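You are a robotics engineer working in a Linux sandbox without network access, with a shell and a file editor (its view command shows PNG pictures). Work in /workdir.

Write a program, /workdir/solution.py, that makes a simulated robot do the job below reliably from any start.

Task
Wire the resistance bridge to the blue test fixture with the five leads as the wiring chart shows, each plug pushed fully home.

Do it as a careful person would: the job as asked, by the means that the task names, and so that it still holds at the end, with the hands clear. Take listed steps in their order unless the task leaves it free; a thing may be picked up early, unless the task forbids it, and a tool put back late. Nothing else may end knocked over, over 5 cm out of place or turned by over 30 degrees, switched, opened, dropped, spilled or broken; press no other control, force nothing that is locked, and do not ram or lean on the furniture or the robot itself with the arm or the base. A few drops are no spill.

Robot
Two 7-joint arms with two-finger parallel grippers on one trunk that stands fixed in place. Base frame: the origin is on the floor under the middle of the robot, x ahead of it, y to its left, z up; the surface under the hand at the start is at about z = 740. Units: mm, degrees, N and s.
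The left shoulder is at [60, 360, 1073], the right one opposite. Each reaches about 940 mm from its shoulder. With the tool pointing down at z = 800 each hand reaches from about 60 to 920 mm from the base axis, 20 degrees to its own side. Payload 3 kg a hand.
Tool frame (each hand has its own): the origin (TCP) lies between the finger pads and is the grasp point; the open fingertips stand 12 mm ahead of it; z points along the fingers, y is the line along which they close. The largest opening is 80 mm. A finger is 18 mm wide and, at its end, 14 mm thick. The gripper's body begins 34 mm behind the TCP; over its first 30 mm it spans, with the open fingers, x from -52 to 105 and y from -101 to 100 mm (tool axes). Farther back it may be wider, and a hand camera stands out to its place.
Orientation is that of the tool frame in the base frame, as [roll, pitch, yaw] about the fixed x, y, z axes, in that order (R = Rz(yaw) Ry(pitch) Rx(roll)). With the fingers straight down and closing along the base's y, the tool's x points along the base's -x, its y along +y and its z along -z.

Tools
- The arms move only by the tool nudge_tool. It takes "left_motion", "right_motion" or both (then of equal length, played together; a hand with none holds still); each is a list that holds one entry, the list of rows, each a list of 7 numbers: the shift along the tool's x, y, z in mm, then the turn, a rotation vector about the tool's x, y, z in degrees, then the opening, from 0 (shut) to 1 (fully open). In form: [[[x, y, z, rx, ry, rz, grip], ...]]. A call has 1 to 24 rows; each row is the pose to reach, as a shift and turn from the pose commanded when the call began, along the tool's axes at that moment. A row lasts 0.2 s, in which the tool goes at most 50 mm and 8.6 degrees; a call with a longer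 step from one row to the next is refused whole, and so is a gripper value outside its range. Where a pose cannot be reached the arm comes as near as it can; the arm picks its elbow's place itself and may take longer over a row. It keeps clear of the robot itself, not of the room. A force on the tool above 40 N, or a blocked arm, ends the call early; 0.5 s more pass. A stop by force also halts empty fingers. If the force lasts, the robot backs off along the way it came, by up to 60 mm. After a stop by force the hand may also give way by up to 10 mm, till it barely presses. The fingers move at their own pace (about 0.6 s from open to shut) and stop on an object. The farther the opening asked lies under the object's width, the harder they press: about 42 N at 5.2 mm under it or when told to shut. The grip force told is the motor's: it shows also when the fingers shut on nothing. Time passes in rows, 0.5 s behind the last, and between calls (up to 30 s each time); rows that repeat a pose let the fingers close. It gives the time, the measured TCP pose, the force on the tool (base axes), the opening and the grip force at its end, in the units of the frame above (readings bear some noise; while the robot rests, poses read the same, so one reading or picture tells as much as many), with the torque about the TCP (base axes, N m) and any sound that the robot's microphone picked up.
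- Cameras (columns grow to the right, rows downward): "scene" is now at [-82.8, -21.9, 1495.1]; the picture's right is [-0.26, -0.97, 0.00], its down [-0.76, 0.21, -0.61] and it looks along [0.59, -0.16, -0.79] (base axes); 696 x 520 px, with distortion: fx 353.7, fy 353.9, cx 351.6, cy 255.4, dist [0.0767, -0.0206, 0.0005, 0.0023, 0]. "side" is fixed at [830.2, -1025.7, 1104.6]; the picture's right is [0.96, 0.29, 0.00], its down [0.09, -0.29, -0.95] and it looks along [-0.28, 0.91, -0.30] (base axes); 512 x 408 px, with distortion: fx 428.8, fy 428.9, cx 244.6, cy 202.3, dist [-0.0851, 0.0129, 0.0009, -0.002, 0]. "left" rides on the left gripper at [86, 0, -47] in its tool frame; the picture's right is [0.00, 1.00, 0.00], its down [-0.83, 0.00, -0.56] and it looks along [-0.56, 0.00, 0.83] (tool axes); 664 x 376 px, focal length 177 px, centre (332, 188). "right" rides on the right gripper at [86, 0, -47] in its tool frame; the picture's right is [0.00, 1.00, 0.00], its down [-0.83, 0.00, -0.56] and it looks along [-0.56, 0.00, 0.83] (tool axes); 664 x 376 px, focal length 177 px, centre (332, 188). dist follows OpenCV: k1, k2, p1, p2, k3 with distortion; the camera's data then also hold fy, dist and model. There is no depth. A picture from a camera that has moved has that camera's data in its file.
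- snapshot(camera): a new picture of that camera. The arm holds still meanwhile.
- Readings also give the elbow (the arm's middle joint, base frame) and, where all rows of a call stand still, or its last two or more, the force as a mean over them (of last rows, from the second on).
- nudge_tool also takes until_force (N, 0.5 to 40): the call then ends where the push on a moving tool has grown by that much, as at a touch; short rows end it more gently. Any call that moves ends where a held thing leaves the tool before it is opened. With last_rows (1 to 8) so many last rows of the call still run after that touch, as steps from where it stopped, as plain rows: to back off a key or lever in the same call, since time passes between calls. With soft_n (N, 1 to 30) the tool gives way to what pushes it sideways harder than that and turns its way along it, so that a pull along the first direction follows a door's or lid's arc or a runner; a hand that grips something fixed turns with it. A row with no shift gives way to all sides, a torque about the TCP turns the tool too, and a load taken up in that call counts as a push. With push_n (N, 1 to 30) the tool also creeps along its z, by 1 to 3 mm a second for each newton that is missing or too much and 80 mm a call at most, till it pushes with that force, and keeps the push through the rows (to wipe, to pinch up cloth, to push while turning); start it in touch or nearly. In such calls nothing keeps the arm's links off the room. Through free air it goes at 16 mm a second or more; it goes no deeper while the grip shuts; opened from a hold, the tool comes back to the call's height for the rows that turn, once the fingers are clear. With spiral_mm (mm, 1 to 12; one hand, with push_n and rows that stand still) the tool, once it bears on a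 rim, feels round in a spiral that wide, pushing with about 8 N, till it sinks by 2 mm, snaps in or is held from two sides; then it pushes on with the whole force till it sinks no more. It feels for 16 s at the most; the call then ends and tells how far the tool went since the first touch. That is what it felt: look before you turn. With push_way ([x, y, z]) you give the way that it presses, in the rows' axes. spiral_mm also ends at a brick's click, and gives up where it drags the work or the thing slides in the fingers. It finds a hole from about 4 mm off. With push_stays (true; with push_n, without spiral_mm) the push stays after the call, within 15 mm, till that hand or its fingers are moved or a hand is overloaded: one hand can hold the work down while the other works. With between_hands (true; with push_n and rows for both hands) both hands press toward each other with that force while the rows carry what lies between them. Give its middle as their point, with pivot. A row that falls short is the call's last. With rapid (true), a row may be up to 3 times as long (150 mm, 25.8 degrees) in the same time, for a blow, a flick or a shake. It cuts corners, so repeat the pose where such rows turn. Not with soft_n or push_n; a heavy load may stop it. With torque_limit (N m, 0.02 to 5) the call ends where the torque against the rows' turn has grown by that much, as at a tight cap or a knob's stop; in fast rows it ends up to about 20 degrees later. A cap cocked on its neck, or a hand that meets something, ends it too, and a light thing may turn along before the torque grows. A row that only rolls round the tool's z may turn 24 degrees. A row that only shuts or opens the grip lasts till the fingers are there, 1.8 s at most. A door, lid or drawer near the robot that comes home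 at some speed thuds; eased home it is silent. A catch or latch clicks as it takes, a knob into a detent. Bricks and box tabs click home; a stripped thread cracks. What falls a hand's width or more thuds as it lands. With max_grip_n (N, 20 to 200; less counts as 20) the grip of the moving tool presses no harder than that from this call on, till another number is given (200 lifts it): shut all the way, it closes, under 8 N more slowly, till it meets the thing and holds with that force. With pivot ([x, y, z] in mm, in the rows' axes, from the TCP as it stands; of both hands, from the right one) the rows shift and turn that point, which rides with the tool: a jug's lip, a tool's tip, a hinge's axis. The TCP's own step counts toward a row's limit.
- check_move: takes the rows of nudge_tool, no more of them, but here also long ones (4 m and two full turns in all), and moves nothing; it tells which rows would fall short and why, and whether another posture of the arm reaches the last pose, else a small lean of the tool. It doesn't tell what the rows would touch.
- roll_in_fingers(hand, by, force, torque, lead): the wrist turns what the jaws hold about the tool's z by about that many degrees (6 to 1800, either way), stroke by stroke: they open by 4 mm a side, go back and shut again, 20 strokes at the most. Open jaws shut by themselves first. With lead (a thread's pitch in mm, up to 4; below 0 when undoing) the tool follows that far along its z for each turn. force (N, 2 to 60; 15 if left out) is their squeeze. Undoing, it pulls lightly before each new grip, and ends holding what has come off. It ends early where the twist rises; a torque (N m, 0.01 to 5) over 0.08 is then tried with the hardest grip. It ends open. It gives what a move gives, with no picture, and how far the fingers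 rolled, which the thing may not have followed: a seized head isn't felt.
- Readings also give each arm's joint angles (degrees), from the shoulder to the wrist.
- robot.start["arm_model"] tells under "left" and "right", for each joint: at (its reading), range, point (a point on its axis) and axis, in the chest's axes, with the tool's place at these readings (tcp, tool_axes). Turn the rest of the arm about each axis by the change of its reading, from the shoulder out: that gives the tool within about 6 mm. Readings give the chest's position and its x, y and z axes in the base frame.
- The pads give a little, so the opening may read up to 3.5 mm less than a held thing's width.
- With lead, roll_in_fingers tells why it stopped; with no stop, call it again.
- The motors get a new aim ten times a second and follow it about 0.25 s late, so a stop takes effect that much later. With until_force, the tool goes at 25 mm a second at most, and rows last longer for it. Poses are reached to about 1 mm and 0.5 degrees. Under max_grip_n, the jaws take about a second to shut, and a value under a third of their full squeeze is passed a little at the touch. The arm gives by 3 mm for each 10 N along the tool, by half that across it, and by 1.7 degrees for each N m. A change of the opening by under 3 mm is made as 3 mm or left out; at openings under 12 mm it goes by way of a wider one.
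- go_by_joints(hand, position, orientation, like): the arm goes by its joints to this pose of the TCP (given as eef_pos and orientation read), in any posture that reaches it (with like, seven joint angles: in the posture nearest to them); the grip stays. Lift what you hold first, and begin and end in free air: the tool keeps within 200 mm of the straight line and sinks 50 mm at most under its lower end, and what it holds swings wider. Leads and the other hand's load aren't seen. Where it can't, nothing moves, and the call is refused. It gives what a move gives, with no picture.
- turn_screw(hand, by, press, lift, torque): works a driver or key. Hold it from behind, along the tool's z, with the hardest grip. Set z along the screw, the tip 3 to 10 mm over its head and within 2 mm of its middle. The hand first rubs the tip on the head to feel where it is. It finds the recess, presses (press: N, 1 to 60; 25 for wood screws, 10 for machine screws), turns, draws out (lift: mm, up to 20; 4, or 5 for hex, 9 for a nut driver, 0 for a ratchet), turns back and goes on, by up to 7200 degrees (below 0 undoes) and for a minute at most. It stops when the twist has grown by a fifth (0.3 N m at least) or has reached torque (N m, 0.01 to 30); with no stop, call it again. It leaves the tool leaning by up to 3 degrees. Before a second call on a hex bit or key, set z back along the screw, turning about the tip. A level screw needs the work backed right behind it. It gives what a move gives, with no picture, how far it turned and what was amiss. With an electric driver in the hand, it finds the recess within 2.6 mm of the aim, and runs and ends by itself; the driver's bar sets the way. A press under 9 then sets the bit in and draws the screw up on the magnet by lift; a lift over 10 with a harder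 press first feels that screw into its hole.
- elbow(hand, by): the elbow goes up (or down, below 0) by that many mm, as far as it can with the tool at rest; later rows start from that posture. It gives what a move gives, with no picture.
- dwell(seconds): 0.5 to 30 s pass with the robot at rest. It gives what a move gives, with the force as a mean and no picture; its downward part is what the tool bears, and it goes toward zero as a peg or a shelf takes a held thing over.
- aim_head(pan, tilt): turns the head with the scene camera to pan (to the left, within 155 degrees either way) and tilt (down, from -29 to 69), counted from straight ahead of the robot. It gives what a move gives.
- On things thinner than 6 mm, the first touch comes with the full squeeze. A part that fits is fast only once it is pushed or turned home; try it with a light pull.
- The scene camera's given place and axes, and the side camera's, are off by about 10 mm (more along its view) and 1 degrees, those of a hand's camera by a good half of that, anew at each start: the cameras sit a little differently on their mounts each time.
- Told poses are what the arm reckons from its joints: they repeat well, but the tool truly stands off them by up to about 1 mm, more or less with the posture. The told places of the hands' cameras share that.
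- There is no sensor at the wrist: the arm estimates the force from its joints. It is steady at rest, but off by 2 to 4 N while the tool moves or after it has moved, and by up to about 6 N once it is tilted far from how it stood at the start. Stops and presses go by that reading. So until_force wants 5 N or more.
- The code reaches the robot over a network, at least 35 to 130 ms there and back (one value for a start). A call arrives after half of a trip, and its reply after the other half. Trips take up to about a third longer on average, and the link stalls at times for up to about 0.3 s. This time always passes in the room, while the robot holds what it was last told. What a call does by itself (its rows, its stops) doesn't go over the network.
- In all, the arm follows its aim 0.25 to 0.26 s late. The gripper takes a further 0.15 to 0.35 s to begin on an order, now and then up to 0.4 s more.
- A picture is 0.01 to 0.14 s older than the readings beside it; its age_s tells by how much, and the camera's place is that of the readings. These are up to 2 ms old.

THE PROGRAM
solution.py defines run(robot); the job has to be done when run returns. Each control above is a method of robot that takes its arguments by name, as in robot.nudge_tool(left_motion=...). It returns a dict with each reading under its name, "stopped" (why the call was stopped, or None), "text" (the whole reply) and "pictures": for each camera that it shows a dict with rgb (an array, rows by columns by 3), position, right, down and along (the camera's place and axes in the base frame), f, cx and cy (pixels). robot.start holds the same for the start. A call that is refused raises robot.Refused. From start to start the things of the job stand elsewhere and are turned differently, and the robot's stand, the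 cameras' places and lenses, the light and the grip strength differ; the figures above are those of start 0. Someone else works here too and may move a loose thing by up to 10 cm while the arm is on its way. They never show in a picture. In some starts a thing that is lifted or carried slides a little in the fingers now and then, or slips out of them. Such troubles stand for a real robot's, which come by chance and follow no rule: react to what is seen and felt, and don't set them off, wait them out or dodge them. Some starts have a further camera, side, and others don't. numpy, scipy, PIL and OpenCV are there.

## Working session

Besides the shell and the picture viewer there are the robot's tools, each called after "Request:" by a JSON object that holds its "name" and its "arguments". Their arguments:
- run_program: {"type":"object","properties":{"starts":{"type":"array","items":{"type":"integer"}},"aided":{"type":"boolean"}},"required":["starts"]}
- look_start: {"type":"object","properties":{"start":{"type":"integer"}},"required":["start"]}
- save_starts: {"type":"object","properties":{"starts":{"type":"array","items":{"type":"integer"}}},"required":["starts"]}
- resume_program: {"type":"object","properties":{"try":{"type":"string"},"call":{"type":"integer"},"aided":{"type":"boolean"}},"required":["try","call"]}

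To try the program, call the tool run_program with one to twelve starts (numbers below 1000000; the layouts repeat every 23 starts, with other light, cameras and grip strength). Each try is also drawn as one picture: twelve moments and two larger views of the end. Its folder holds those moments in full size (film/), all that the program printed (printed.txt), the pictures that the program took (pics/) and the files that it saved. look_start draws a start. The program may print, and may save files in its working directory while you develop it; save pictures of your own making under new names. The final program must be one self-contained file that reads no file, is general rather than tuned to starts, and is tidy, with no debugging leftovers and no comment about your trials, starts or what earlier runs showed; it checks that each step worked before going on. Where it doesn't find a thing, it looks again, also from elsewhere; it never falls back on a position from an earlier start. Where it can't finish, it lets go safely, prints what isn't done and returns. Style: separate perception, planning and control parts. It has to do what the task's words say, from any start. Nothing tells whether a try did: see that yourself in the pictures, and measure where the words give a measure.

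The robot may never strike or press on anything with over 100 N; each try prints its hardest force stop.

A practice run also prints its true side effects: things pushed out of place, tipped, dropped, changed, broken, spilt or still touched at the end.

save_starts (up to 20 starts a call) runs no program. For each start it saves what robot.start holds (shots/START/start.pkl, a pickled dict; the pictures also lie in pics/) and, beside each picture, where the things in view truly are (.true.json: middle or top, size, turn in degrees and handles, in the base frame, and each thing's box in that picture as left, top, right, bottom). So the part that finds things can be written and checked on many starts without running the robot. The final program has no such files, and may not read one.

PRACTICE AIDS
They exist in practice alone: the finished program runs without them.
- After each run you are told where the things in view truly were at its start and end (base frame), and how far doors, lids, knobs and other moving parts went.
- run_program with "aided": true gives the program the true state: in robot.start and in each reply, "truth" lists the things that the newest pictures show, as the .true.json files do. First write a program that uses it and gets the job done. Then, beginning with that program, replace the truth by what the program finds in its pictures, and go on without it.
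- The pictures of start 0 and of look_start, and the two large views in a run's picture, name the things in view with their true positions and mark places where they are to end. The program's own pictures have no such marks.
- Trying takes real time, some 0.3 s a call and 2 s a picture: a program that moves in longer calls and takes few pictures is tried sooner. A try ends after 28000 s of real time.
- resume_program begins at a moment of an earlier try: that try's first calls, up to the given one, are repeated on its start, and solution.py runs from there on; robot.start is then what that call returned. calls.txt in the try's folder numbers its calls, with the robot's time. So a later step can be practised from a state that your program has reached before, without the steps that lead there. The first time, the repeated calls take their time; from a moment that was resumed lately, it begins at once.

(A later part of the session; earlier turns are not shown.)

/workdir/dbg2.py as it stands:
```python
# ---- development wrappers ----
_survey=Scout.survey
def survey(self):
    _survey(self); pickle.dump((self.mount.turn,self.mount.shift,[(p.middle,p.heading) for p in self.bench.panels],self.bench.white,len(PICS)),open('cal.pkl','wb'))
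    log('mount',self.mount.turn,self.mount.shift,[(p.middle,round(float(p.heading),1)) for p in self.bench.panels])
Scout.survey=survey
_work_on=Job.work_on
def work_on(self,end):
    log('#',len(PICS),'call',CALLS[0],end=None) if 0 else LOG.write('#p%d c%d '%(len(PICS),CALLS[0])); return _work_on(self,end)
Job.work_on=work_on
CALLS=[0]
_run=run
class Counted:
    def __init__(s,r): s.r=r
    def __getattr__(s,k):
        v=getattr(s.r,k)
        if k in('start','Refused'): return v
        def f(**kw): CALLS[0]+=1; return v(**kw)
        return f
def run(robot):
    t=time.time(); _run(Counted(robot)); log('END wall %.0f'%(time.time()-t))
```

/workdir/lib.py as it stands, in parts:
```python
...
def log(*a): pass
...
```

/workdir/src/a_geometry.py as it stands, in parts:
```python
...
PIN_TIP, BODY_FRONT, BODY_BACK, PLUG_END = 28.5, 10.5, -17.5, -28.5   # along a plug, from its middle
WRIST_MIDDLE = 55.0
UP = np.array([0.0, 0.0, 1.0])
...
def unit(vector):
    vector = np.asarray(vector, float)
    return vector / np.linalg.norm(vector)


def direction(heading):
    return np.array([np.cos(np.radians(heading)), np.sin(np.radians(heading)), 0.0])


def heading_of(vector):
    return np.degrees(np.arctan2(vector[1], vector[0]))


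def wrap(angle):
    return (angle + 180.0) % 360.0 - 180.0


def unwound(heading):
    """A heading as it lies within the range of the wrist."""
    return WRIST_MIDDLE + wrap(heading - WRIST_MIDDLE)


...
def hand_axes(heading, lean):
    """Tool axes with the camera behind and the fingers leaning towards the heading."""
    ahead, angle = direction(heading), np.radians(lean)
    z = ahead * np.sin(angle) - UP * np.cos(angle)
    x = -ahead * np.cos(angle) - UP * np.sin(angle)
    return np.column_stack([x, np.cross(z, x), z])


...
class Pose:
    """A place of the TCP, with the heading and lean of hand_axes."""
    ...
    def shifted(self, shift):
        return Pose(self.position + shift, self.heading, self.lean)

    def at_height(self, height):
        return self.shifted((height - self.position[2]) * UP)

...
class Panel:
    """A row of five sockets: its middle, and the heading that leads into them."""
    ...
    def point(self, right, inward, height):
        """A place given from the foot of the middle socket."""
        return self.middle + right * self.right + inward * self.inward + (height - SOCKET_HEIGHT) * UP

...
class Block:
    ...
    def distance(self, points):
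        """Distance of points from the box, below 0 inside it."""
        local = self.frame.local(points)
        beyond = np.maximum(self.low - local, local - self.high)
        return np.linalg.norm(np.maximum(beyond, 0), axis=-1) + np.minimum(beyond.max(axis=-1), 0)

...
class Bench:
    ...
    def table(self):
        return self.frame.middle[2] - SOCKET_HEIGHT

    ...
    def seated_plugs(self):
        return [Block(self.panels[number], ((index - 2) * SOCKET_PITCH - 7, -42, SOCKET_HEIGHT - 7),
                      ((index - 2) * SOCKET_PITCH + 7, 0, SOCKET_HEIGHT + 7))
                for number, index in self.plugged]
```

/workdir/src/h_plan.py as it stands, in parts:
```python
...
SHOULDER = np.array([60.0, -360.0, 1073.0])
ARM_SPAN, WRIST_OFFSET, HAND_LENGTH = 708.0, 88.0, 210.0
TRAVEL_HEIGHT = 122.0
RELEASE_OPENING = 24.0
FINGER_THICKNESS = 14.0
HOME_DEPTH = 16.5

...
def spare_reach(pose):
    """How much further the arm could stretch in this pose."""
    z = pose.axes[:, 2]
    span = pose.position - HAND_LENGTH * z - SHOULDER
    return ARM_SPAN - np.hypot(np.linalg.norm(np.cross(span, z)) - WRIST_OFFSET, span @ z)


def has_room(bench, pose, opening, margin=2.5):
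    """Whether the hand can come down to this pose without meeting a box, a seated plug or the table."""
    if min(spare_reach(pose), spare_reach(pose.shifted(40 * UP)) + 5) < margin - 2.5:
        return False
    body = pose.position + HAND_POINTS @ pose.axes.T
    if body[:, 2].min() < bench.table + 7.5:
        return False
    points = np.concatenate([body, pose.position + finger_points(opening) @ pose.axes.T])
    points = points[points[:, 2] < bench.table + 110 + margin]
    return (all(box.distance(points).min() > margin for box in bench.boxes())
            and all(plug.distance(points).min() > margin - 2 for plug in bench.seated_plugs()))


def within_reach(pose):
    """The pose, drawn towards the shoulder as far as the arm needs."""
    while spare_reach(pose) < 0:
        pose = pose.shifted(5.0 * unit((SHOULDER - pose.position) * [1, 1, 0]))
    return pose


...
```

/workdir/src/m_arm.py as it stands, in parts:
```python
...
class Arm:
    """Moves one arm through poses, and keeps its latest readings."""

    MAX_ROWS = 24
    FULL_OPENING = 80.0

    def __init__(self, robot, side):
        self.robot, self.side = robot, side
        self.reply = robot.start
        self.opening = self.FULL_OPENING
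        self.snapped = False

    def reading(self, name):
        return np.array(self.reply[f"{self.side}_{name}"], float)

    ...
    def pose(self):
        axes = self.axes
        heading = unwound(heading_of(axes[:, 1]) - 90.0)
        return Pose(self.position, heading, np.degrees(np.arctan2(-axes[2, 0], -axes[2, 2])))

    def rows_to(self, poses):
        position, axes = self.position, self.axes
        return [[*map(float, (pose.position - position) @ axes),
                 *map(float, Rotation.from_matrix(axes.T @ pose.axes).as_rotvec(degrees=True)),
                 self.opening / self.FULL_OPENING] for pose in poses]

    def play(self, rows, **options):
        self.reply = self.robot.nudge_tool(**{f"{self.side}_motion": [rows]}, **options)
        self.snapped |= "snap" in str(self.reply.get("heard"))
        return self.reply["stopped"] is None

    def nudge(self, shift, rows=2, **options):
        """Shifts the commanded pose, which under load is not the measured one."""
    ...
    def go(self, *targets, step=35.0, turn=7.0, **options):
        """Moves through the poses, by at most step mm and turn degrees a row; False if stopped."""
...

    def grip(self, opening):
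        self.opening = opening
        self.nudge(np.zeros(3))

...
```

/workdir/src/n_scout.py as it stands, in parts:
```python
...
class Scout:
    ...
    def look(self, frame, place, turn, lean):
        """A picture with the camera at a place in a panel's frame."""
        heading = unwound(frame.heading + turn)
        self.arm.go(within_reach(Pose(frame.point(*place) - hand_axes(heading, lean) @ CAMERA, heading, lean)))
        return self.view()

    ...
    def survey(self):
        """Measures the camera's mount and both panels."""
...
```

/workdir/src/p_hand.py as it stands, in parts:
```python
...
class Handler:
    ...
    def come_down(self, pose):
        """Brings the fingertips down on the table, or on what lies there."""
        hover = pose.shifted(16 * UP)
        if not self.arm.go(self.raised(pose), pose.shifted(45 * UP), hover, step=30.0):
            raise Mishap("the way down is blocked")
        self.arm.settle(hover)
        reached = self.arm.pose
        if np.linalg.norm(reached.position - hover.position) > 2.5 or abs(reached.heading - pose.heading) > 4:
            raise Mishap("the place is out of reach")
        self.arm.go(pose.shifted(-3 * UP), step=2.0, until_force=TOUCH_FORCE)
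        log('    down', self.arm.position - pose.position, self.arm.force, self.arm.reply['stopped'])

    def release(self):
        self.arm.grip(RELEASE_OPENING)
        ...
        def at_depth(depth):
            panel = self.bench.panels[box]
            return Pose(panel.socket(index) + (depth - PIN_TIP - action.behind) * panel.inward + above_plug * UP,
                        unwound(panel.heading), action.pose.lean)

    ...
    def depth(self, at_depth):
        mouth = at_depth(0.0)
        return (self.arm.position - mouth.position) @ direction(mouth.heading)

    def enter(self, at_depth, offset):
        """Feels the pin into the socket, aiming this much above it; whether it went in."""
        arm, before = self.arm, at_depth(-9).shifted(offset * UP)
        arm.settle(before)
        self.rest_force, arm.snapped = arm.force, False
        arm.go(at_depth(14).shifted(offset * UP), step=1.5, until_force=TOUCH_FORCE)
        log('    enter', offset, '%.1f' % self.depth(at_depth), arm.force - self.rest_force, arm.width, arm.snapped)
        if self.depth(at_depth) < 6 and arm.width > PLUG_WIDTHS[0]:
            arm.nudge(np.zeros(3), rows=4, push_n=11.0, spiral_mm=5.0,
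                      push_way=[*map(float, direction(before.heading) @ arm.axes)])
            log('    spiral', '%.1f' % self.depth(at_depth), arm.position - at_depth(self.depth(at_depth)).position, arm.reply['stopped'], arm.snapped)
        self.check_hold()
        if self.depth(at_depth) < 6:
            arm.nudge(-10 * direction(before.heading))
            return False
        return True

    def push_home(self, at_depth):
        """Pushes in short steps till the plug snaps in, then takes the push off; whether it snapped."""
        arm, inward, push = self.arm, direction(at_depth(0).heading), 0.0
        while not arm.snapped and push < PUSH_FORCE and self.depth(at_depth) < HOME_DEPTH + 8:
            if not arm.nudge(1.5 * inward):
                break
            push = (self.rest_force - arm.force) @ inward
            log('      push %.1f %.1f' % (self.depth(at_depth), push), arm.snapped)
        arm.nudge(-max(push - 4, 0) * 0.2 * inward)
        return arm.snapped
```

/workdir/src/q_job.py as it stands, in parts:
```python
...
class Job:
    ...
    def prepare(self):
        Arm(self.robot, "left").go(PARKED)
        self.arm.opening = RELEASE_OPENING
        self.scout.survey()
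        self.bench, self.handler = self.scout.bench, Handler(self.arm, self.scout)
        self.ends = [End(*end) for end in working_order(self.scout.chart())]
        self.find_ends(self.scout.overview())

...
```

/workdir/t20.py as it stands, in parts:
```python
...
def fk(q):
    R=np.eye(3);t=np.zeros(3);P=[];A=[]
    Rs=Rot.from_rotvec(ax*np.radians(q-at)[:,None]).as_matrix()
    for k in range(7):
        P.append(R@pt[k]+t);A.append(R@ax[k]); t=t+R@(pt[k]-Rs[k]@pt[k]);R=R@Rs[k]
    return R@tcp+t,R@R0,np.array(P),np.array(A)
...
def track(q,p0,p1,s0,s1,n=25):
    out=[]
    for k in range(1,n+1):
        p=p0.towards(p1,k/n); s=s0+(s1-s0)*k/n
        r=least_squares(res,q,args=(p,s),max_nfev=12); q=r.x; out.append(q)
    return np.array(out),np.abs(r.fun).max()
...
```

```bash
cd /workdir && cut -c1-150 runs/012_start53/log.txt | grep -v '^      push' | head -70
```

```text
mount [0.9 0.2 0.2] [ 2.3 -3.3  3.2] [(array([556.7,  27.6, 779.5]), 44.8), (array([ 717.5, -151.7,  779.5]), 44.6)]
#p12 c25 the black lead to socket 5 of the bridge t=33
   insert 0.0 beh 10 hd 137 lean 26 op 25 [-149.2 -164.5] None
    down [-0.3 -0.1  0. ] [ 1.9 -1.1  1.2] stopped in row 10 (right hand): the force on the tool changed by as much as was asked; the commanded pose n
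    took 11.5 [-0.3 -0.1  0. ]
    follow 0 0.74 [0.2 0. ] 0.0
    enter 0.0 -0.6 [ 0.1 -2.3  0.3] 11.2 False
    spiral 12.4 [ 0.  -0.   4.6] stopped in row 4 (right hand): it sank and bears again, or is held from two sides; the commanded pose is now the meas
#p14 c46 the blue lead to socket 4 of the bridge t=77
   insert 0.0 beh 10 hd 133 lean 26 op 25 [ -65.8 -231.7] None
    down [-0.5 -0.1  0.2] [ 0.4 -1.7  1.2] stopped in row 10 (right hand): the force on the tool changed by as much as was asked; the commanded pose n
    took 11.5 [-0.5 -0.1  0.2]
    follow 0 0.85 [0.1 0. ] 0.0
    enter 0.0 7.1 [ 0.8  2.6 -2.6] 11.5 False
   MISHAP the plug didn't go home
#p16 c87 the blue lead to socket 4 of the bridge t=136
#p21 c97 the green lead to socket 3 of the bridge t=145
   plug (array([-127. ,  -52.9]), 136, '0.88')
   shift 3.2 beh -5 hd 136 lean -24 op 22 [-132.  -53.] (array([-113.5, -163.3]), 161)
    down [-0.2  0.3  0. ] [ 0.6 -0.3  1.2] stopped in row 10 (right hand): the force on the tool changed by as much as was asked; the commanded pose n
    took 11.8 [-0.2  0.2  0.1]
#p26 c118 the blue lead to socket 4 of the bridge t=186
#p30 c126 the green lead to socket 3 of the bridge t=194
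   insert 0.0 beh 10 hd 162 lean 26 op 25 [ -98.7 -156.6] None
    down [ 0.1 -0.5  0.3] [ 1.1 -3.1  2.1] stopped in row 10 (right hand): the force on the tool changed by as much as was asked; the commanded pose n
    took 12.0 [ 0.1 -0.5  0.2]
    follow 0 0.78 [0.6 3. ] 0.7
    enter 0.0 7.7 [-0.8 -0.1 -0.1] 12.0 False
#p32 c153 the blue lead to socket 4 of the bridge t=236
#p36 c161 the yellow lead to socket 2 of the bridge t=240
   insert 0.0 beh 10 hd 136 lean 26 op 25 [-127.5 -120.9] None
   MISHAP the place is out of reach
#p37 c169 the blue lead to socket 4 of the bridge t=247
#p41 c177 the yellow lead to socket 2 of the bridge t=251
   insert 0.4 beh 10 hd 126 lean 26 op 28 [-128.2 -121.3] None
   MISHAP the place is out of reach
#p42 c185 the blue lead to socket 4 of the bridge t=258
#p46 c193 the yellow lead to socket 2 of the bridge t=262
   insert 0.4 beh 10 hd 146 lean 26 op 28 [-127.1 -121.4] None
   MISHAP the place is out of reach
#p47 c201 the blue lead to socket 4 of the bridge t=270
#p51 c209 the yellow lead to socket 2 of the bridge t=274
   insert 1.1 beh 10 hd 116 lean 26 op 32 [-126.6 -121.1] None
   MISHAP the place is out of reach
#p52 c217 the blue lead to socket 4 of the bridge t=282
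#p56 c225 the yellow lead to socket 2 of the bridge t=285
   insert 1.5 beh 10 hd 138 lean 26 op 25 [-128.8 -119.5] None
   MISHAP the place is out of reach
#p57 c233 the blue lead to socket 4 of the bridge t=292
#p61 c241 the yellow lead to socket 2 of the bridge t=295
   insert 1.9 beh 10 hd 127 lean 26 op 28 [-128.7 -119.7] None
   MISHAP the place is out of reach
#p62 c249 the blue lead to socket 4 of the bridge t=303
#p66 c257 the yellow lead to socket 2 of the bridge t=306
   insert 1.9 beh 10 hd 146 lean 26 op 28 [-128.9 -119.6] None
   MISHAP the place is out of reach
#p67 c265 the yellow lead to socket 2 of the bridge t=314
   plug (array([-139.9, -119.8]), 137, '0.53')
   insert 2.0 beh 10 hd 107 lean 26 op 36 [-129.9 -119.4] None
    down [-0.5 -0.1  0.3] [ 1.1 -0.5  1.6] stopped in row 10 (right hand): the force on the tool changed by as much as was asked; the commanded pose n
    took 12.0 [-0.4 -0.1  0.4]
    follow 0 0.55 [0.7 3. ] 0.7
    enter 0.0 13.8 [ 2.2 -1.   3.1] 12.0 False
   MISHAP the plug didn't go home
#p73 c308 the yellow lead to socket 2 of the bridge t=370
   insert 0.4 beh 10 hd 96 lean 26 op 28 [-125.9 -121.3] None
    down [ 1.  -1.2  0.1] [ 0.7 -2.6  1.6] stopped in row 10 (right hand): the force on the tool changed by as much as was asked; the commanded pose n
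    took 12.0 [-0.   0.1  0.1]
    follow 0 0.75 [1.3 3. ] 0.7
    enter 0.0 5.9 [2.  0.5 0. ] 11.8 False
```

View /workdir/runs/012_start53/film.png

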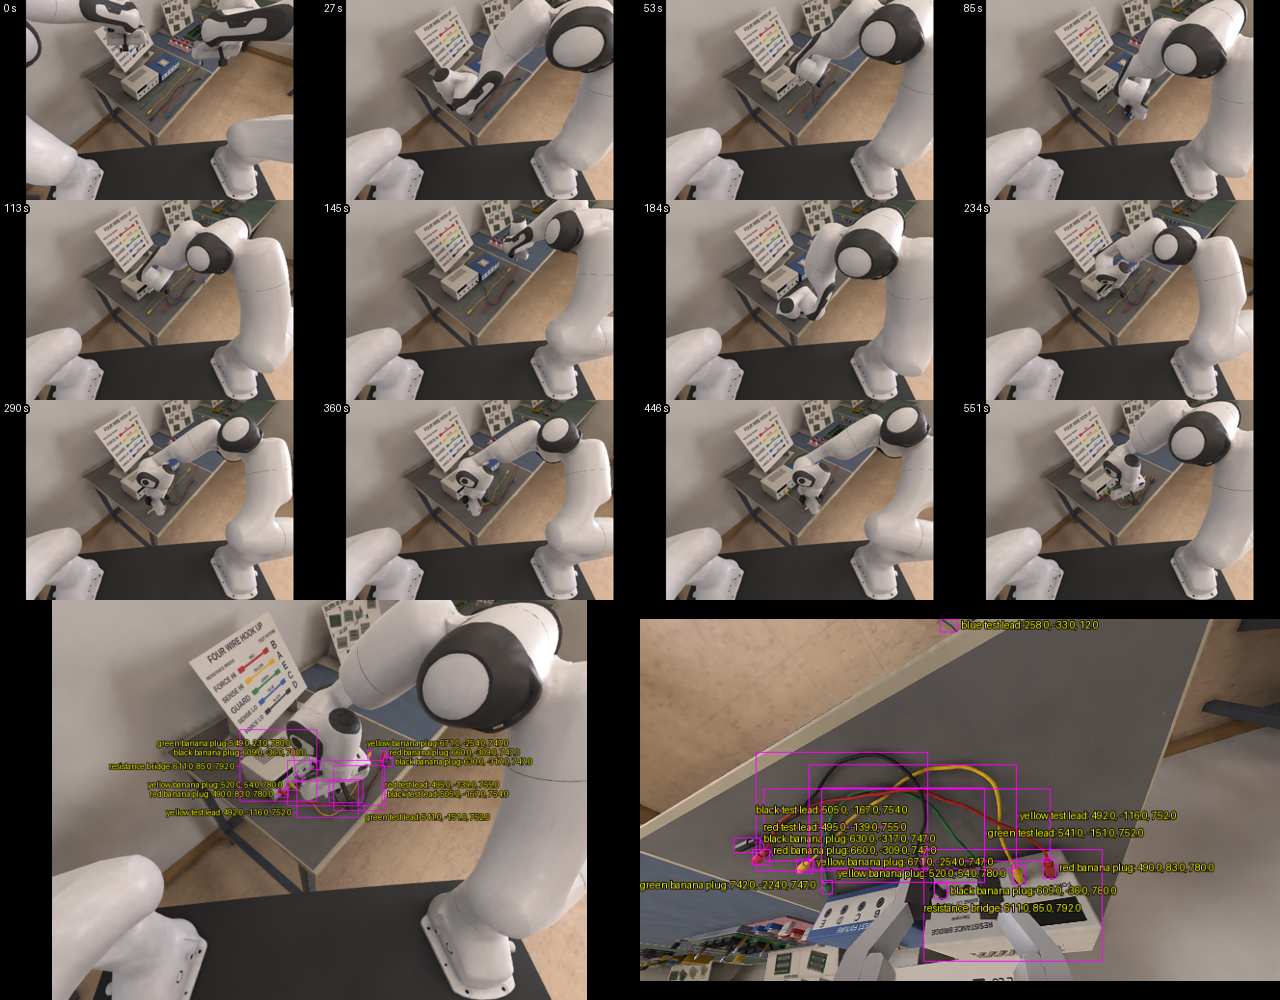

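```bash
cd /workdir && for r in 53 50 47; do echo == $r; grep -E 'push|enter|spiral|go home' runs/012_start$r/log.txt | cut -c1-60 | sed 's/      push//; s/ False//' | tr '\n' '|' | sed 's/|    enter/\nenter/g'; echo; done; ls runs/012_start53/film
```

```text
== 53
    enter 0.0 -0.6 [ 0.1 -2.3  0.3] 11.2|    spiral 12.4 [ 0.  -0.   4.6] stopped in row 4 (right han| 12.4 4.7| 12.4 8.6| 12.7 12.5| 13.2 13.4| 15.6 12.6| 17.2 12.4 True
enter 0.0 7.1 [ 0.8  2.6 -2.6] 11.5| 7.2 1.1| 7.3 4.9| 8.3 4.8| 9.8 7.6| 10.3 9.6| 10.5 13.7| 10.5 18.2| 10.5 22.0| 10.9 24.4| 11.7 26.8| 12.2 28.8| 14.4 27.3| 15.4 29.0| 17.7 29.5| 19.3 29.8| 20.5 30.7| 24.4 22.6| 24.5 25.6| 27.1 22.1|   MISHAP the plug didn't go home
enter 0.0 7.7 [-0.8 -0.1 -0.1] 12.0| 7.7 3.6| 7.7 7.3| 9.8 4.7| 11.8 4.3| 12.9 4.5| 13.1 7.6| 13.6 12.1| 14.0 15.1| 14.8 18.2| 17.3 15.0 True
enter 0.0 13.8 [ 2.2 -1.   3.1] 12.0| 15.1 1.3| 16.3 5.2| 17.6 2.9| 19.0 4.1| 20.3 3.9| 21.1 4.4| 21.6 5.9| 22.3 8.3| 23.5 10.5| 24.9 9.6|   MISHAP the plug didn't go home
enter 0.0 5.9 [2.  0.5 0. ] 11.8|    spiral 16.6 [-0.1  0.1 -1.4] stopped in row 4 (right han| 16.6 4.0| 16.6 8.1| 16.7 14.3| 17.5 16.2| 18.1 17.2| 18.7 20.4| 21.1 22.0| 23.8 27.4 True
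enter 0.0 12.8 [-3.5  1.6 -1.9] 12.0| 12.8 6.0| 13.3 5.9| 14.8 5.8| 16.9 6.7| 18.0 7.6| 18.5 9.8| 19.0 12.9| 19.6 14.2| 20.3 19.0| 22.0 14.1| 23.4 15.6| 25.6 14.6 True|
== 50
    enter 0.0 8.2 [ 0.   4.  -2.7] 11.6| 8.2 -0.6| 9.1 4.3| 10.5 5.0| 11.5 6.1| 12.1 8.9| 12.8 10.3| 13.3 13.3| 14.3 15.9| 16.4 14.2 True
enter 0.0 12.7 [ 0.  -1.2  2.1] 11.6| 12.7 3.8| 13.1 6.9| 13.7 8.3| 15.5 8.9| 17.3 8.0 True
enter 0.0 12.0 [-5.7 -0.6  0.5] 11.5| 13.3 5.1| 14.8 5.4| 15.7 9.1| 16.1 11.2| 17.1 13.4| 17.9 12.9| 19.8 13.6 True|
== 47
    enter 0.0 -3.7 [ 0.3 -0.8  0.5] 11.6|    spiral 8.1 [-0.9  0.9 -0.4] stopped in row 4 (right hand| 8.2 5.5| 8.2 9.6| 8.7 14.1| 8.8 15.1| 9.3 19.7| 9.5 22.6| 10.5 24.5| 13.3 20.6| 14.9 20.4 True
enter 0.0 10.1 [1.7 3.1 0.2] 11.6| 10.0 -0.6| 10.0 3.8| 11.9 4.8| 12.7 5.2| 13.6 8.6| 14.0 11.1| 14.4 13.6| 15.2 17.3| 18.0 16.2 True
enter 0.0 12.7 [-3.5 -1.9 -1.1] 11.9| 14.6 3.3| 16.1 3.5| 17.4 4.2| 18.1 5.9| 19.2 8.5| 19.9 10.3| 22.0 7.9| 23.6 8.2 True|
00_0s.png
01_27s.png
02_53s.png
03_85s.png
04_113s.png
05_145s.png
06_184s.png
07_234s.png
08_290s.png
09_360s.png
10_446s.png
11_551s.png
```

```bash
cd /workdir && python - <<'EOF'
import re
def sub(f,a,b,n=1):
    s=open(f).read(); assert a in s,(f,a); open(f,'w').write(s.replace(a,b,n))
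sub('src/a_geometry.py','WRIST_MIDDLE = 55.0','WRIST_MIDDLE = 20.0')
sub('src/h_plan.py','''ARM_SPAN, WRIST_OFFSET, HAND_LENGTH = 708.0, 88.0, 210.0
''','''ARM_SPAN, WRIST_OFFSET, HAND_LENGTH = 708.0, 88.0, 210.0
UPPER_ARM, FOREARM, FOREARM_KINK = 326.6, 392.8, 12.1
ELBOW_SWING = 60.0      # inwards from straight up, which keeps the wrist from flipping over
ROLL_RANGE, LEAST_BEND = (-209.0, 119.0), 15.0
''')
sub('src/h_plan.py','''def has_room(bench, pose, opening, margin=2.5):
    """Whether the hand can come down to this pose without meeting a box, a seated plug or the table."""
    if min(spare_reach(pose), spare_reach(pose.shifted(40 * UP)) + 5) < margin - 2.5:
        return False
''','''def posture(pose):
    """The elbow's place, the wrist's bend and the hand's roll in this pose, with the elbow swung inwards."""
    x, y, z = pose.axes.T
    flange, swing = pose.position - HAND_LENGTH * z, np.radians(ELBOW_SWING)
    forearm = direction(heading_of(flange - SHOULDER) - 30.0)
    for _ in range(5):
        offset = unit(forearm - (forearm @ z) * z)
        wrist = flange - WRIST_OFFSET * offset
        span, along = min(np.linalg.norm(wrist - SHOULDER), ARM_SPAN), unit(wrist - SHOULDER)
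        out = np.cos(swing) * unit(UP - along[2] * along) + np.sin(swing) * direction(heading_of(along) + 90.0)
        angle = np.arccos((span ** 2 + FOREARM ** 2 - UPPER_ARM ** 2) / (2 * span * FOREARM))
        elbow = wrist - FOREARM * (np.cos(angle) * along - np.sin(angle) * out)
        angle += np.radians(FOREARM_KINK)
        forearm = np.cos(angle) * along - np.sin(angle) * out
    level = heading_of(forearm) - pose.heading
    roll = level + wrap(np.degrees(np.arctan2(offset @ y, -offset @ x)) - level)
    return elbow, np.degrees(np.arccos(forearm @ z)), roll


def wrist_allows(pose):
    _, bend, roll = posture(pose)
    return bend > LEAST_BEND and ROLL_RANGE[0] + 12 < roll < ROLL_RANGE[1] - 12


def has_room(bench, pose, opening, margin=2.5):
    """Whether the hand can come down to this pose without meeting a box, a seated plug or the table."""
    if min(spare_reach(pose), spare_reach(pose.shifted(40 * UP)) + 5) < margin - 2.5:
        return False
''')
sub('src/h_plan.py','''            and all(plug.distance(points).min() > margin - 2 for plug in bench.seated_plugs()))''','''            and all(plug.distance(points).min() > margin - 2 for plug in bench.seated_plugs())
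            and wrist_allows(pose))''')
sub('src/m_arm.py','''    MAX_ROWS = 24
''','''    MAX_ROWS, MAX_TURN = 20, 8.4
''')
sub('src/m_arm.py','''        position, axes = self.position, self.axes
        return [[*map(float, (pose.position - position) @ axes),
                 *map(float, Rotation.from_matrix(axes.T @ pose.axes).as_rotvec(degrees=True)),
                 self.opening / self.FULL_OPENING] for pose in poses]
''','''        """The rows that lead through these poses, with a few more in front if the hand stands askew."""
        position, axes = self.position, self.axes
        moves = [np.concatenate([(pose.position - position) @ axes,
                                 Rotation.from_matrix(axes.T @ pose.axes).as_rotvec(degrees=True)]) for pose in poses]
        count = int(np.linalg.norm(moves[0][3:]) / self.MAX_TURN) + 1
        moves = [moves[0] * k / count for k in range(1, count)] + moves
        return [[*map(float, move), self.opening / self.FULL_OPENING] for move in moves]
''')
sub('src/m_arm.py','''    def grip(self, opening):''','''    def is_at(self, pose, distance=2.5, angle=2.5):
        askew = np.degrees(Rotation.from_matrix(self.axes.T @ pose.axes).magnitude())
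        return np.linalg.norm(self.position - pose.position) < distance and askew < angle

    def take_posture(self):
        """Goes to a high pose by the joints, with the elbow swung inwards."""
        self.reply = self.robot.go_by_joints(hand=self.side, position=[470.0, -280.0, 1070.0],
                                             orientation=[180.0, 0.0, 180.0], like=self.POSTURE)

    def keep_posture(self):
        """Brings the elbow back to its swing; the tool stays where it is unless the posture is lost."""
        elbow = posture(self.pose)[0]
        log('      posture', self.reading('joint angles'), self.reading('elbow') - elbow) if abs(elbow[2] - self.reading("elbow")[2]) > 20 else 0
        if abs(elbow[2] - self.reading("elbow")[2]) > 20:
            self.reply = self.robot.elbow(hand=self.side, by=float(elbow[2] - self.reading("elbow")[2]))
        if np.linalg.norm(elbow - self.reading("elbow")) > 150 or self.reading("joint angles")[5] < 0:
            log('      POSTURE LOST', self.reading('joint angles'), self.reading('elbow') - elbow)
            self.go(within_reach(self.pose.at_height(1000.0)))
            self.take_posture()

    def grip(self, opening):''')
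sub('src/m_arm.py','''    FULL_OPENING = 80.0
''','''    FULL_OPENING = 80.0
    POSTURE = [-55.0, -60.0, 75.0, 135.0, 60.0, 75.0, -25.0]
''')
sub('src/m_arm.py','''        self.snapped |= "snap" in str(self.reply.get("heard"))
''','''        self.snapped |= "snap" in str(self.reply.get("heard"))
        [log('      SHORT', l[-90:], self.reading('joint angles')) for l in self.reply['text'].split('\\n') if 'out of reach' in l]
''')
sub('src/n_scout.py','''        heading = unwound(frame.heading + turn)
        self.arm.go(''','''        heading = unwound(frame.heading + turn)
        self.arm.keep_posture()
        self.arm.go(''')
sub('src/q_job.py','''        self.arm.opening = RELEASE_OPENING
        self.scout.survey()''','''        self.arm.take_posture()
        self.arm.opening = RELEASE_OPENING
        self.scout.survey()''')
sub('src/p_hand.py','''        reached = self.arm.pose
        if np.linalg.norm(reached.position - hover.position) > 2.5 or abs(reached.heading - pose.heading) > 4:
''','''        if not self.arm.is_at(hover):
''')
sub('src/p_hand.py',"self.arm.force, self.arm.reply['stopped'])\n\n    def release","self.arm.force, self.arm.reply['stopped'] is not None, self.arm.reading('joint angles'))\n\n    def release")
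sub('src/p_hand.py',"""            log('      push %.1f %.1f' % (self.depth(at_depth), push), arm.snapped)""","""            log('      push', (arm.position - at_depth(0).position) @ hand_axes(at_depth(0).heading, 0) * [-1, 1, -1], (arm.force - self.rest_force) @ hand_axes(at_depth(0).heading, 0) * [1, 1, -1], '%.1f' % arm.width, '%.1f %.1f' % (arm.pose.heading - at_depth(0).heading, arm.pose.lean - at_depth(0).lean), 'SNAP' * arm.snapped)""")
sub('src/p_hand.py',"HOME_DEPTH + 8:","HOME_DEPTH + 12:")
sub('src/p_hand.py',"arm.reply['stopped'], arm.snapped)","str(arm.reply['stopped'])[31:60], arm.snapped)")
EOF
cat > t21.py <<'EOF'
from t20 import *
fr=Panel(np.array([600,60,780.]),45.0)
def P(u,v,z,h,l): return Pose(fr.point(u,v,z),h,l)
home=P(0,-150,200,90,-10)
q0=least_squares(res,[-79,-36,124,122,30,41,-70],args=(home,60)).x
for name,p in dict(start=Pose(np.array([470,-280,1070.]),0,0),pickL=P(-130,-200,15,135,26),pickL2=P(-130,-100,15,170,26),insL=P(-84,-25,48,45,26),fixR=P(330,-25,48,35,26),pickR=P(330,-200,15,-45,26),pickR4=P(330,-200,15,-90,26),pickR5=P(330,-200,15,-125,26),pickR2=P(300,-120,15,-10,26),back=P(-110,-60,15,135,-46),rake=P(-80,-60,15,-135,-46),flip=P(-50,-140,15,-45,0),flipR=P(300,-100,15,135,0),chart=P(130,30,380,45,36)).items():
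    Q,e=track(q0,home,p,60,60,20); q=Q[-1]; el,b,r=posture(p)
    print(name,q,'%.1f'%e,'model bend %.0f roll %.0f'%(b,r),el-fk(q)[2][3])
EOF
python t21.py; ./mk.sh dbg2.py
```

```text
start [-66. -58.  62. 138.  49.  83. -29.] 0.0 model bend 83 roll -29 [-0. -1.  1.]
pickL [ -67.  -66.  113.  130.   99.   80. -151.] 0.0 model bend 81 roll -151 [ 0. -0.  1.]
pickL2 [ -84.  -72.  116.  100.   81.   88. -168.] 0.0 model bend 88 roll -168 [ 1. -0.  1.]
insL [-74. -71. 117. 110. 105.  42. -58.] 0.0 model bend 42 roll -58 [-2. -1.  2.]
fixR [-127.  -78.  119.   80.   98.   52.  -69.] 0.0 model bend 52 roll -69 [-1.  1.  2.]
pickR [-113.  -75.  122.  109.   76.   30.   16.] 0.0 model bend 31 roll 16 [-2.  1.  2.]
pickR4 [-118.  -75.  120.   99.   48.   50.   79.] 0.0 model bend 50 roll 79 [-1.  1.  1.]
pickR5 [-126.  -77.  119.   85.   45.   71.  112.] 0.0 model bend 71 roll 112 [-0. -0.  1.]
pickR2 [-112.  -77.  122.  101.   95.   33.  -27.] 0.0 model bend 33 roll -26 [-2.  1.  2.]
back [-71. -77. 121.  99.  23.  48. -82.] 0.0 model bend 48 roll -82 [-1. -0.  1.]
rake [-70. -73. 122. 117. 150.  37.  87.] 0.0 model bend 37 roll 87 [-2. -1.  2.]
flip [-73. -69. 115. 120.  82.  58.  39.] 0.0 model bend 59 roll 40 [-1. -1.  2.]
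flipR [-124.  -77.  119.   84.   72.   64. -156.] 0.0 model bend 64 roll -156 [-1.  0.  2.]
chart [-93. -55.  93.  95.  86.  63. -59.] 0.0 model bend 64 roll -59 [-1. -0.  1.]
```

Request:
{"name": "run_program", "arguments": {"starts": [47,50,53], "aided": true}}

```text
start 47: the program ran to its end; ended at 996 s after 597 calls; force stops 0; side effects: none; picture: runs/015_start47/film.png
truly, at the start (base frame, mm): blue test lead middle [568.0, -229.0, 742.0]; blue banana plug middle [402.0, -34.0, 746.0], turned 41.0 degrees; blue banana plug middle [735.0, -424.0, 746.0], turned 41.0 degrees; red test lead middle [606.0, -206.0, 742.0]; red banana plug middle [435.0, -15.0, 746.0], turned 42.0 degrees; red banana plug middle [777.0, -397.0, 746.0], turned 42.0 degrees; black test lead middle [632.0, -170.0, 742.0]; black banana plug middle [451.0, 12.0, 746.0], turned 45.0 degrees; black banana plug middle [812.0, -352.0, 746.0], turned 45.0 degrees; yellow test lead middle [624.0, -107.0, 742.0]; yellow banana plug middle [437.0, 69.0, 746.0], turned 47.0 degrees; yellow banana plug middle [811.0, -283.0, 746.0], turned 47.0 degrees; green test lead middle [702.0, -132.0, 742.0]; green banana plug middle [510.0, 38.0, 746.0], turned 49.0 degrees; green banana plug middle [894.0, -302.0, 746.0], turned 49.0 degrees; resistance bridge middle [679.0, 82.0, 792.0], turned -45.0 degrees
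truly, at the end (base frame, mm): blue test lead middle [633.0, -169.0, 757.0]; blue banana plug middle [647.0, -10.0, 780.0], turned -45.0 degrees; blue banana plug middle [806.0, -158.0, 780.0], turned 137.0 degrees; red test lead middle [592.0, -112.0, 756.0]; red banana plug middle [558.0, 80.0, 780.0], turned -45.0 degrees; red banana plug middle [775.0, -129.0, 780.0], turned 137.0 degrees; black test lead middle [655.0, -171.0, 757.0]; black banana plug middle [677.0, -38.0, 780.0], turned -45.0 degrees; black banana plug middle [837.0, -187.0, 780.0], turned 137.0 degrees; yellow test lead middle [575.0, -114.0, 757.0]; yellow banana plug middle [587.0, 50.0, 780.0], turned -45.0 degrees; yellow banana plug middle [745.0, -101.0, 780.0], turned 137.0 degrees; green test lead middle [652.0, -201.0, 753.0]; green banana plug middle [618.0, 21.0, 780.0], turned -45.0 degrees; green banana plug middle [794.0, -352.0, 749.0], turned 93.0 degrees; resistance bridge middle [679.0, 82.0, 792.0], turned -45.0 degrees
the red lead to socket 2 of the fixture: no single plug is between the fingers
the red lead to socket 2 of the fixture: no single plug is between the fingers
the red lead to socket 2 of the fixture: the plug didn't go home
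the green lead to socket 5 of the fixture: the plug didn't go home
the green lead to socket 5 of the fixture: another plug is between the fingers
the green lead to socket 5 of the fixture: another plug is between the fingers
the green lead to socket 5 of the fixture: another plug is between the fingers
the green lead to socket 5 of the fixture: another plug is between the fingers
the green lead to socket 5 of the fixture: another plug is between the fingers
the green lead to socket 5 of the fixture: another plug is between the fingers
the green lead to socket 5 of the fixture: another plug is between the fingers
the green lead to socket 5 of the fixture: another plug is between the fingers
the green lead to socket 5 of the fixture: another plug is between the fingers
Not done: the green lead to socket 5 of the fixture

start 50: the program ran to its end; ended at 637 s after 409 calls; force stops 0; side effects: none; picture: runs/015_start50/film.png
truly, at the start (base frame, mm): blue test lead middle [498.0, -159.0, 742.0]; blue banana plug middle [313.0, 18.0, 746.0], turned 46.0 degrees; blue banana plug middle [684.0, -336.0, 746.0], turned 46.0 degrees; red test lead middle [528.0, -144.0, 742.0]; red banana plug middle [343.0, 35.0, 746.0], turned 46.0 degrees; red banana plug middle [712.0, -321.0, 746.0], turned 46.0 degrees; black test lead middle [529.0, -76.0, 742.0]; black banana plug middle [341.0, 98.0, 746.0], turned 47.0 degrees; black banana plug middle [718.0, -250.0, 746.0], turned 47.0 degrees; yellow test lead middle [594.0, -70.0, 742.0]; yellow banana plug middle [415.0, 113.0, 746.0], turned 44.0 degrees; yellow banana plug middle [774.0, -254.0, 746.0], turned 44.0 degrees; green test lead middle [633.0, -62.0, 742.0]; green banana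 plug middle [454.0, 122.0, 746.0], turned 44.0 degrees; green banana plug middle [811.0, -246.0, 746.0], turned 44.0 degrees; resistance bridge middle [608.0, 153.0, 792.0], turned -45.0 degrees
truly, at the end (base frame, mm): blue test lead middle [547.0, -96.0, 759.0]; blue banana plug middle [576.0, 61.0, 780.0], turned -45.0 degrees; blue banana plug middle [718.0, -87.0, 780.0], turned 127.0 degrees; red test lead middle [519.0, -42.0, 756.0]; red banana plug middle [488.0, 151.0, 780.0], turned -45.0 degrees; red banana plug middle [693.0, -54.0, 780.0], turned 127.0 degrees; black test lead middle [561.0, -96.0, 759.0]; black banana plug middle [606.0, 32.0, 780.0], turned -45.0 degrees; black banana plug middle [744.0, -121.0, 780.0], turned 127.0 degrees; yellow test lead middle [500.0, -39.0, 756.0]; yellow banana plug middle [517.0, 121.0, 780.0], turned -45.0 degrees; yellow banana plug middle [668.0, -20.0, 780.0], turned 127.0 degrees; green test lead middle [580.0, -105.0, 757.0]; green banana plug middle [547.0, 91.0, 780.0], turned -45.0 degrees; green banana plug middle [769.0, -154.0, 780.0], turned 126.0 degrees; resistance bridge middle [608.0, 153.0, 792.0], turned -45.0 degrees
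the green lead to socket 5 of the fixture: the lead is caught, or has slipped

start 53: the program ran to its end; ended at 637 s after 386 calls; force stops 1, the hardest at 57 N; side effects: none; picture: runs/015_start53/film.png
truly, at the start (base frame, mm): blue test lead middle [516.0, -267.0, 742.0]; blue banana plug middle [339.0, -81.0, 746.0], turned 44.0 degrees; blue banana plug middle [692.0, -454.0, 746.0], turned 44.0 degrees; red test lead middle [586.0, -228.0, 743.0]; red banana plug middle [389.0, -65.0, 746.0], turned 51.0 degrees; red banana plug middle [786.0, -387.0, 746.0], turned 49.0 degrees; black test lead middle [511.0, -151.0, 742.0]; black banana plug middle [327.0, 24.0, 746.0], turned 46.0 degrees; black banana plug middle [643.0, -361.0, 746.0], turned 14.0 degrees; yellow test lead middle [567.0, -136.0, 742.0]; yellow banana plug middle [377.0, 37.0, 746.0], turned 48.0 degrees; yellow banana plug middle [757.0, -308.0, 746.0], turned 48.0 degrees; green test lead middle [614.0, -98.0, 742.0]; green banana plug middle [430.0, 80.0, 746.0], turned 46.0 degrees; green banana plug middle [797.0, -277.0, 746.0], turned 46.0 degrees; resistance bridge middle [608.0, 82.0, 792.0], turned -45.0 degrees
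truly, at the end (base frame, mm): blue test lead middle [545.0, -170.0, 760.0]; blue banana plug middle [576.0, -9.0, 780.0], turned -45.0 degrees; blue banana plug middle [708.0, -157.0, 780.0], turned 135.0 degrees; red test lead middle [490.0, -101.0, 759.0]; red banana plug middle [487.0, 79.0, 780.0], turned -45.0 degrees; red banana plug middle [678.0, -128.0, 780.0], turned 135.0 degrees; black test lead middle [597.0, -211.0, 772.0]; black banana plug middle [606.0, -39.0, 780.0], turned -45.0 degrees; black banana plug middle [737.0, -188.0, 780.0], turned 135.0 degrees; yellow test lead middle [501.0, -119.0, 755.0]; yellow banana plug middle [517.0, 50.0, 780.0], turned -45.0 degrees; yellow banana plug middle [649.0, -97.0, 780.0], turned 135.0 degrees; green test lead middle [577.0, -169.0, 757.0]; green banana plug middle [546.0, 20.0, 780.0], turned -45.0 degrees; green banana plug middle [766.0, -218.0, 780.0], turned 134.0 degrees; test fixture middle [770.0, -96.0, 785.0], turned -45.0 degrees
the green lead to socket 5 of the fixture: the way down is blocked
```

```bash
cd /workdir && cat > sl.sh <<'EOF'
#!/bin/bash
# short log
grep -vE '^      (push|posture)|^    (down|follow)' runs/$1/log.txt | cut -c1-140 | sed -E 's/the (.*) lead to socket (.) of the (.).* t=/\1 \3\2 t=/; s/array//g; s/ False//; s/ None//; s/  +/ /g' | tr '\n' '|' | sed 's/|#/\n#/g'; echo
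EOF
chmod +x sl.sh; ./sl.sh 015_start47 | cut -c1-420
```

```text
mount [-0.1 -0.2 -0.3] [ -5.1 -0.9 -10.3] [(([626.7, 27.4, 780.4]), 44.9), (([ 802.6, -152.6, 780.4]), 42.1)]
#p12 c29 black b5 t=38| plug (([-113.3, -135.5]), 135, '0.80')| insert 3.1 beh 10 hd 135 lean 26 op 20 [-103.3 -135.4]| took 11.6 [ 0. -0.2 -0.3]| enter 0.0 1.4 [-0.3 -1.3 -0.2] 11.6| spiral 12.8 [-0.8 0.8 0.7] it sank and bears again, or i
#p19 c62 blue b4 t=90| insert 0.0 beh 10 hd 130 lean 26 op 25 [-105.4 -203.3]| took 11.6 [-0.3 -0.4 -0.1]| enter 0.0 8.1 [ 0.6 1.4 -0.8] 11.6
#p21 c88 green b3 t=129| plug (([-90.3, -76. ]), 138, '0.89')| shift 4.5 beh -20 hd 138 lean -46 op 16 [-110.3 -77.4] (([ -95.8, -143.7]), 154)| took 2.4 [-0.1 0.2 -0.2]
#p26 c110 green b3 t=169| insert 0.0 beh 10 hd 155 lean 26 op 25 [ -60.6 -133.4]| took 11.9 [ 0.2 0.6 -0.2]| enter 0.0 1.9 [ 0.2 -0.8 -2. ] 11.9| spiral 12.5 [-0.7 0.7 -1.6] it sank and bears again, or i
#p28 c135 yellow b2 t=210| insert 0.4 beh 10 hd 126 lean 26 op 28 [-154.2 -104.5]| took 11.6 [ 0.4 0.1 -0.1]| enter 0.0 6.6 [-2.9 1.4 1.2] 11.6
#p30 c164 red b1 t=250| insert 0.0 beh 10 hd 132 lean 26 op 25 [ -94.9 -178.4]| took 11.6 [ 0.4 -0.3 -0.1]| enter 0.0 12.1 [0.2 1.6 0.4] 11.6
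#p32 c186 yellow f1 t=285| plug (([284.1, -98.6]), -29, '0.90')| insert 2.2 beh 10 hd -19 lean 26 op 28 [ 274.5 -101.3]| took 11.9 [-0.7 0.2 0.1]| enter 0.0 12.0 [-0.7 -1.8 0.1] 11.9
#p39 c221 red f2 t=338| insert 0.6 beh 10 hd -40 lean 26 op 25 [ 307.4 -191.4]| took 11.9 [-0.3 0.2 0.1]| MISHAP no single plug is between the fingers
#p40 c232 red f2 t=358| insert 0.2 beh 10 hd -37 lean 17 op 25 [ 312.5 -196.1]| took 11.9 [ 0.4 -0.1 0.1]| MISHAP no single plug is between the fingers
#p41 c243 red f2 t=380| insert 0.4 beh 10 hd -36 lean 9 op 25 [ 313.2 -197.9]| took 11.9 [ 0.7 -0.2 0.1]| enter 0.0 2.4 [-1.2 1.1 0.6] 11.9| spiral 10.1 [-0.9 1. -1.9] it sank and bears again, or i| MISHAP the plug didn't go home
#p43 c282 red f2 t=446| insert 0.0 beh 10 hd -26 lean 26 op 25 [ 303.9 -200.9]| took 11.9 [-0.5 0. 0. ]| enter 0.0 2.5 [-1.8 0. -0.5] 11.9| spiral 13.9 [-1.3 1.4 -0.3] it sank and bears again, or i
#p45 c311 blue f3 t=495| insert 0.0 beh 10 hd -21 lean 26 op 25 [ 314.6 -244.9]| took 11.9 [-0.3 0.6 -0.1]| enter 0.0 1.8 [-1.5 0.5 0.3] 11.9| spiral 18.6 [-1.3 1.4 0.1] it sank and bears again, or i True
#p47 c327 black f4 t=530| plug (([ 342. , -129.7]), -37, '0.90')| insert 0.0 beh 10 hd -37 lean 26 op 25 [ 332.1 -131. ]| took 11.9 [ 0. 0.8 -0.1]| enter 0.0 2.5 [-0.4 0.7 -1.2] 11.9| spiral 15.5 [-1.3 1.4 0.3] it sank and bears again, or i
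#p55 c364 green f5 t=590| plug (([268.2, -31. ]), 34, '0.56')| shift 6.2 beh 58 hd 52 lean 0 op 16 [259.6 -88.6] (([ 289.7, -165. ]), -33)| took 2.4 [-0.1 0.3 4.6]
#p60 c384 green f5 t=629| insert 0.0 beh 10 hd -58 lean 26 op 25 [ 352.8 -155.8]| took 11.9 [ 0.6 0. -0.1]| enter 0.0 4.5 [-0.3 -2.5 0. ] 11.9| spiral 11.0 [ 0.2 -0.2 8.6] it sank and bears again, or i| MISHAP the plug didn't go home
#p63 c433 green f5 t=714| insert 0.0 beh 10 hd -7 lean 26 op 25 [ 374.3 -153.1]| took 11.9 [-0.4 0.3 -0.3]| MISHAP another plug is between the fingers
#p66 c455 green f5 t=752| insert 0.1 beh 10 hd -4 lean 17 op 25 [ 376.2 -156. ]| took 12.2 [-0.1 0.5 -0.2]| MISHAP another plug is between the fingers
#p69 c473 green f5 t=784| insert 0.3 beh 10 hd -3 lean 9 op 25 [ 379.2 -155.9]| took 12.2 [-0.1 0.3 0.1]| MISHAP another plug is between the fingers
#p72 c490 green f5 t=815| insert 0.4 beh 10 hd 6 lean 26 op 28 [ 380.9 -157.5]| took 11.9 [ 0.3 -0. 0.1]| MISHAP another plug is between the fingers
#p75 c506 green f5 t=845| insert 0.1 beh 10 hd 5 lean 17 op 25 [ 382.7 -157.3]| took 12.2 [-0.3 0.4 -0.2]| MISHAP another plug is between the fingers
#p78 c524 green f5 t=875| insert 0.6 beh 10 hd 14 lean 17 op 28 [ 383.8 -158.7]| took 12.2 [-0. -0.8 -0.1]| MISHAP another plug is between the fingers
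#p81 c541 green f5 t=904| insert 0.3 beh 10 hd 12 lean 9 op 25 [ 384. -158.3]| took 11.9 [-0.3 0.5 0.3]| MISHAP another plug is between the fingers
#p84 c560 green f5 t=935| insert 0.4 beh 10 hd 22 lean 26 op 28 [ 384.6 -158.3]| took 12.2 [0.2 0.3 0. ]| MISHAP another plug is between the fingers
#p87 c579 green f5 t=966| insert 0.6 beh 10 hd 29 lean 17 op 28 [ 383.8 -158.1]| took 12.2 [0.3 0. 0.1]| MISHAP another plug is between the fingers|END wall 1946|
```

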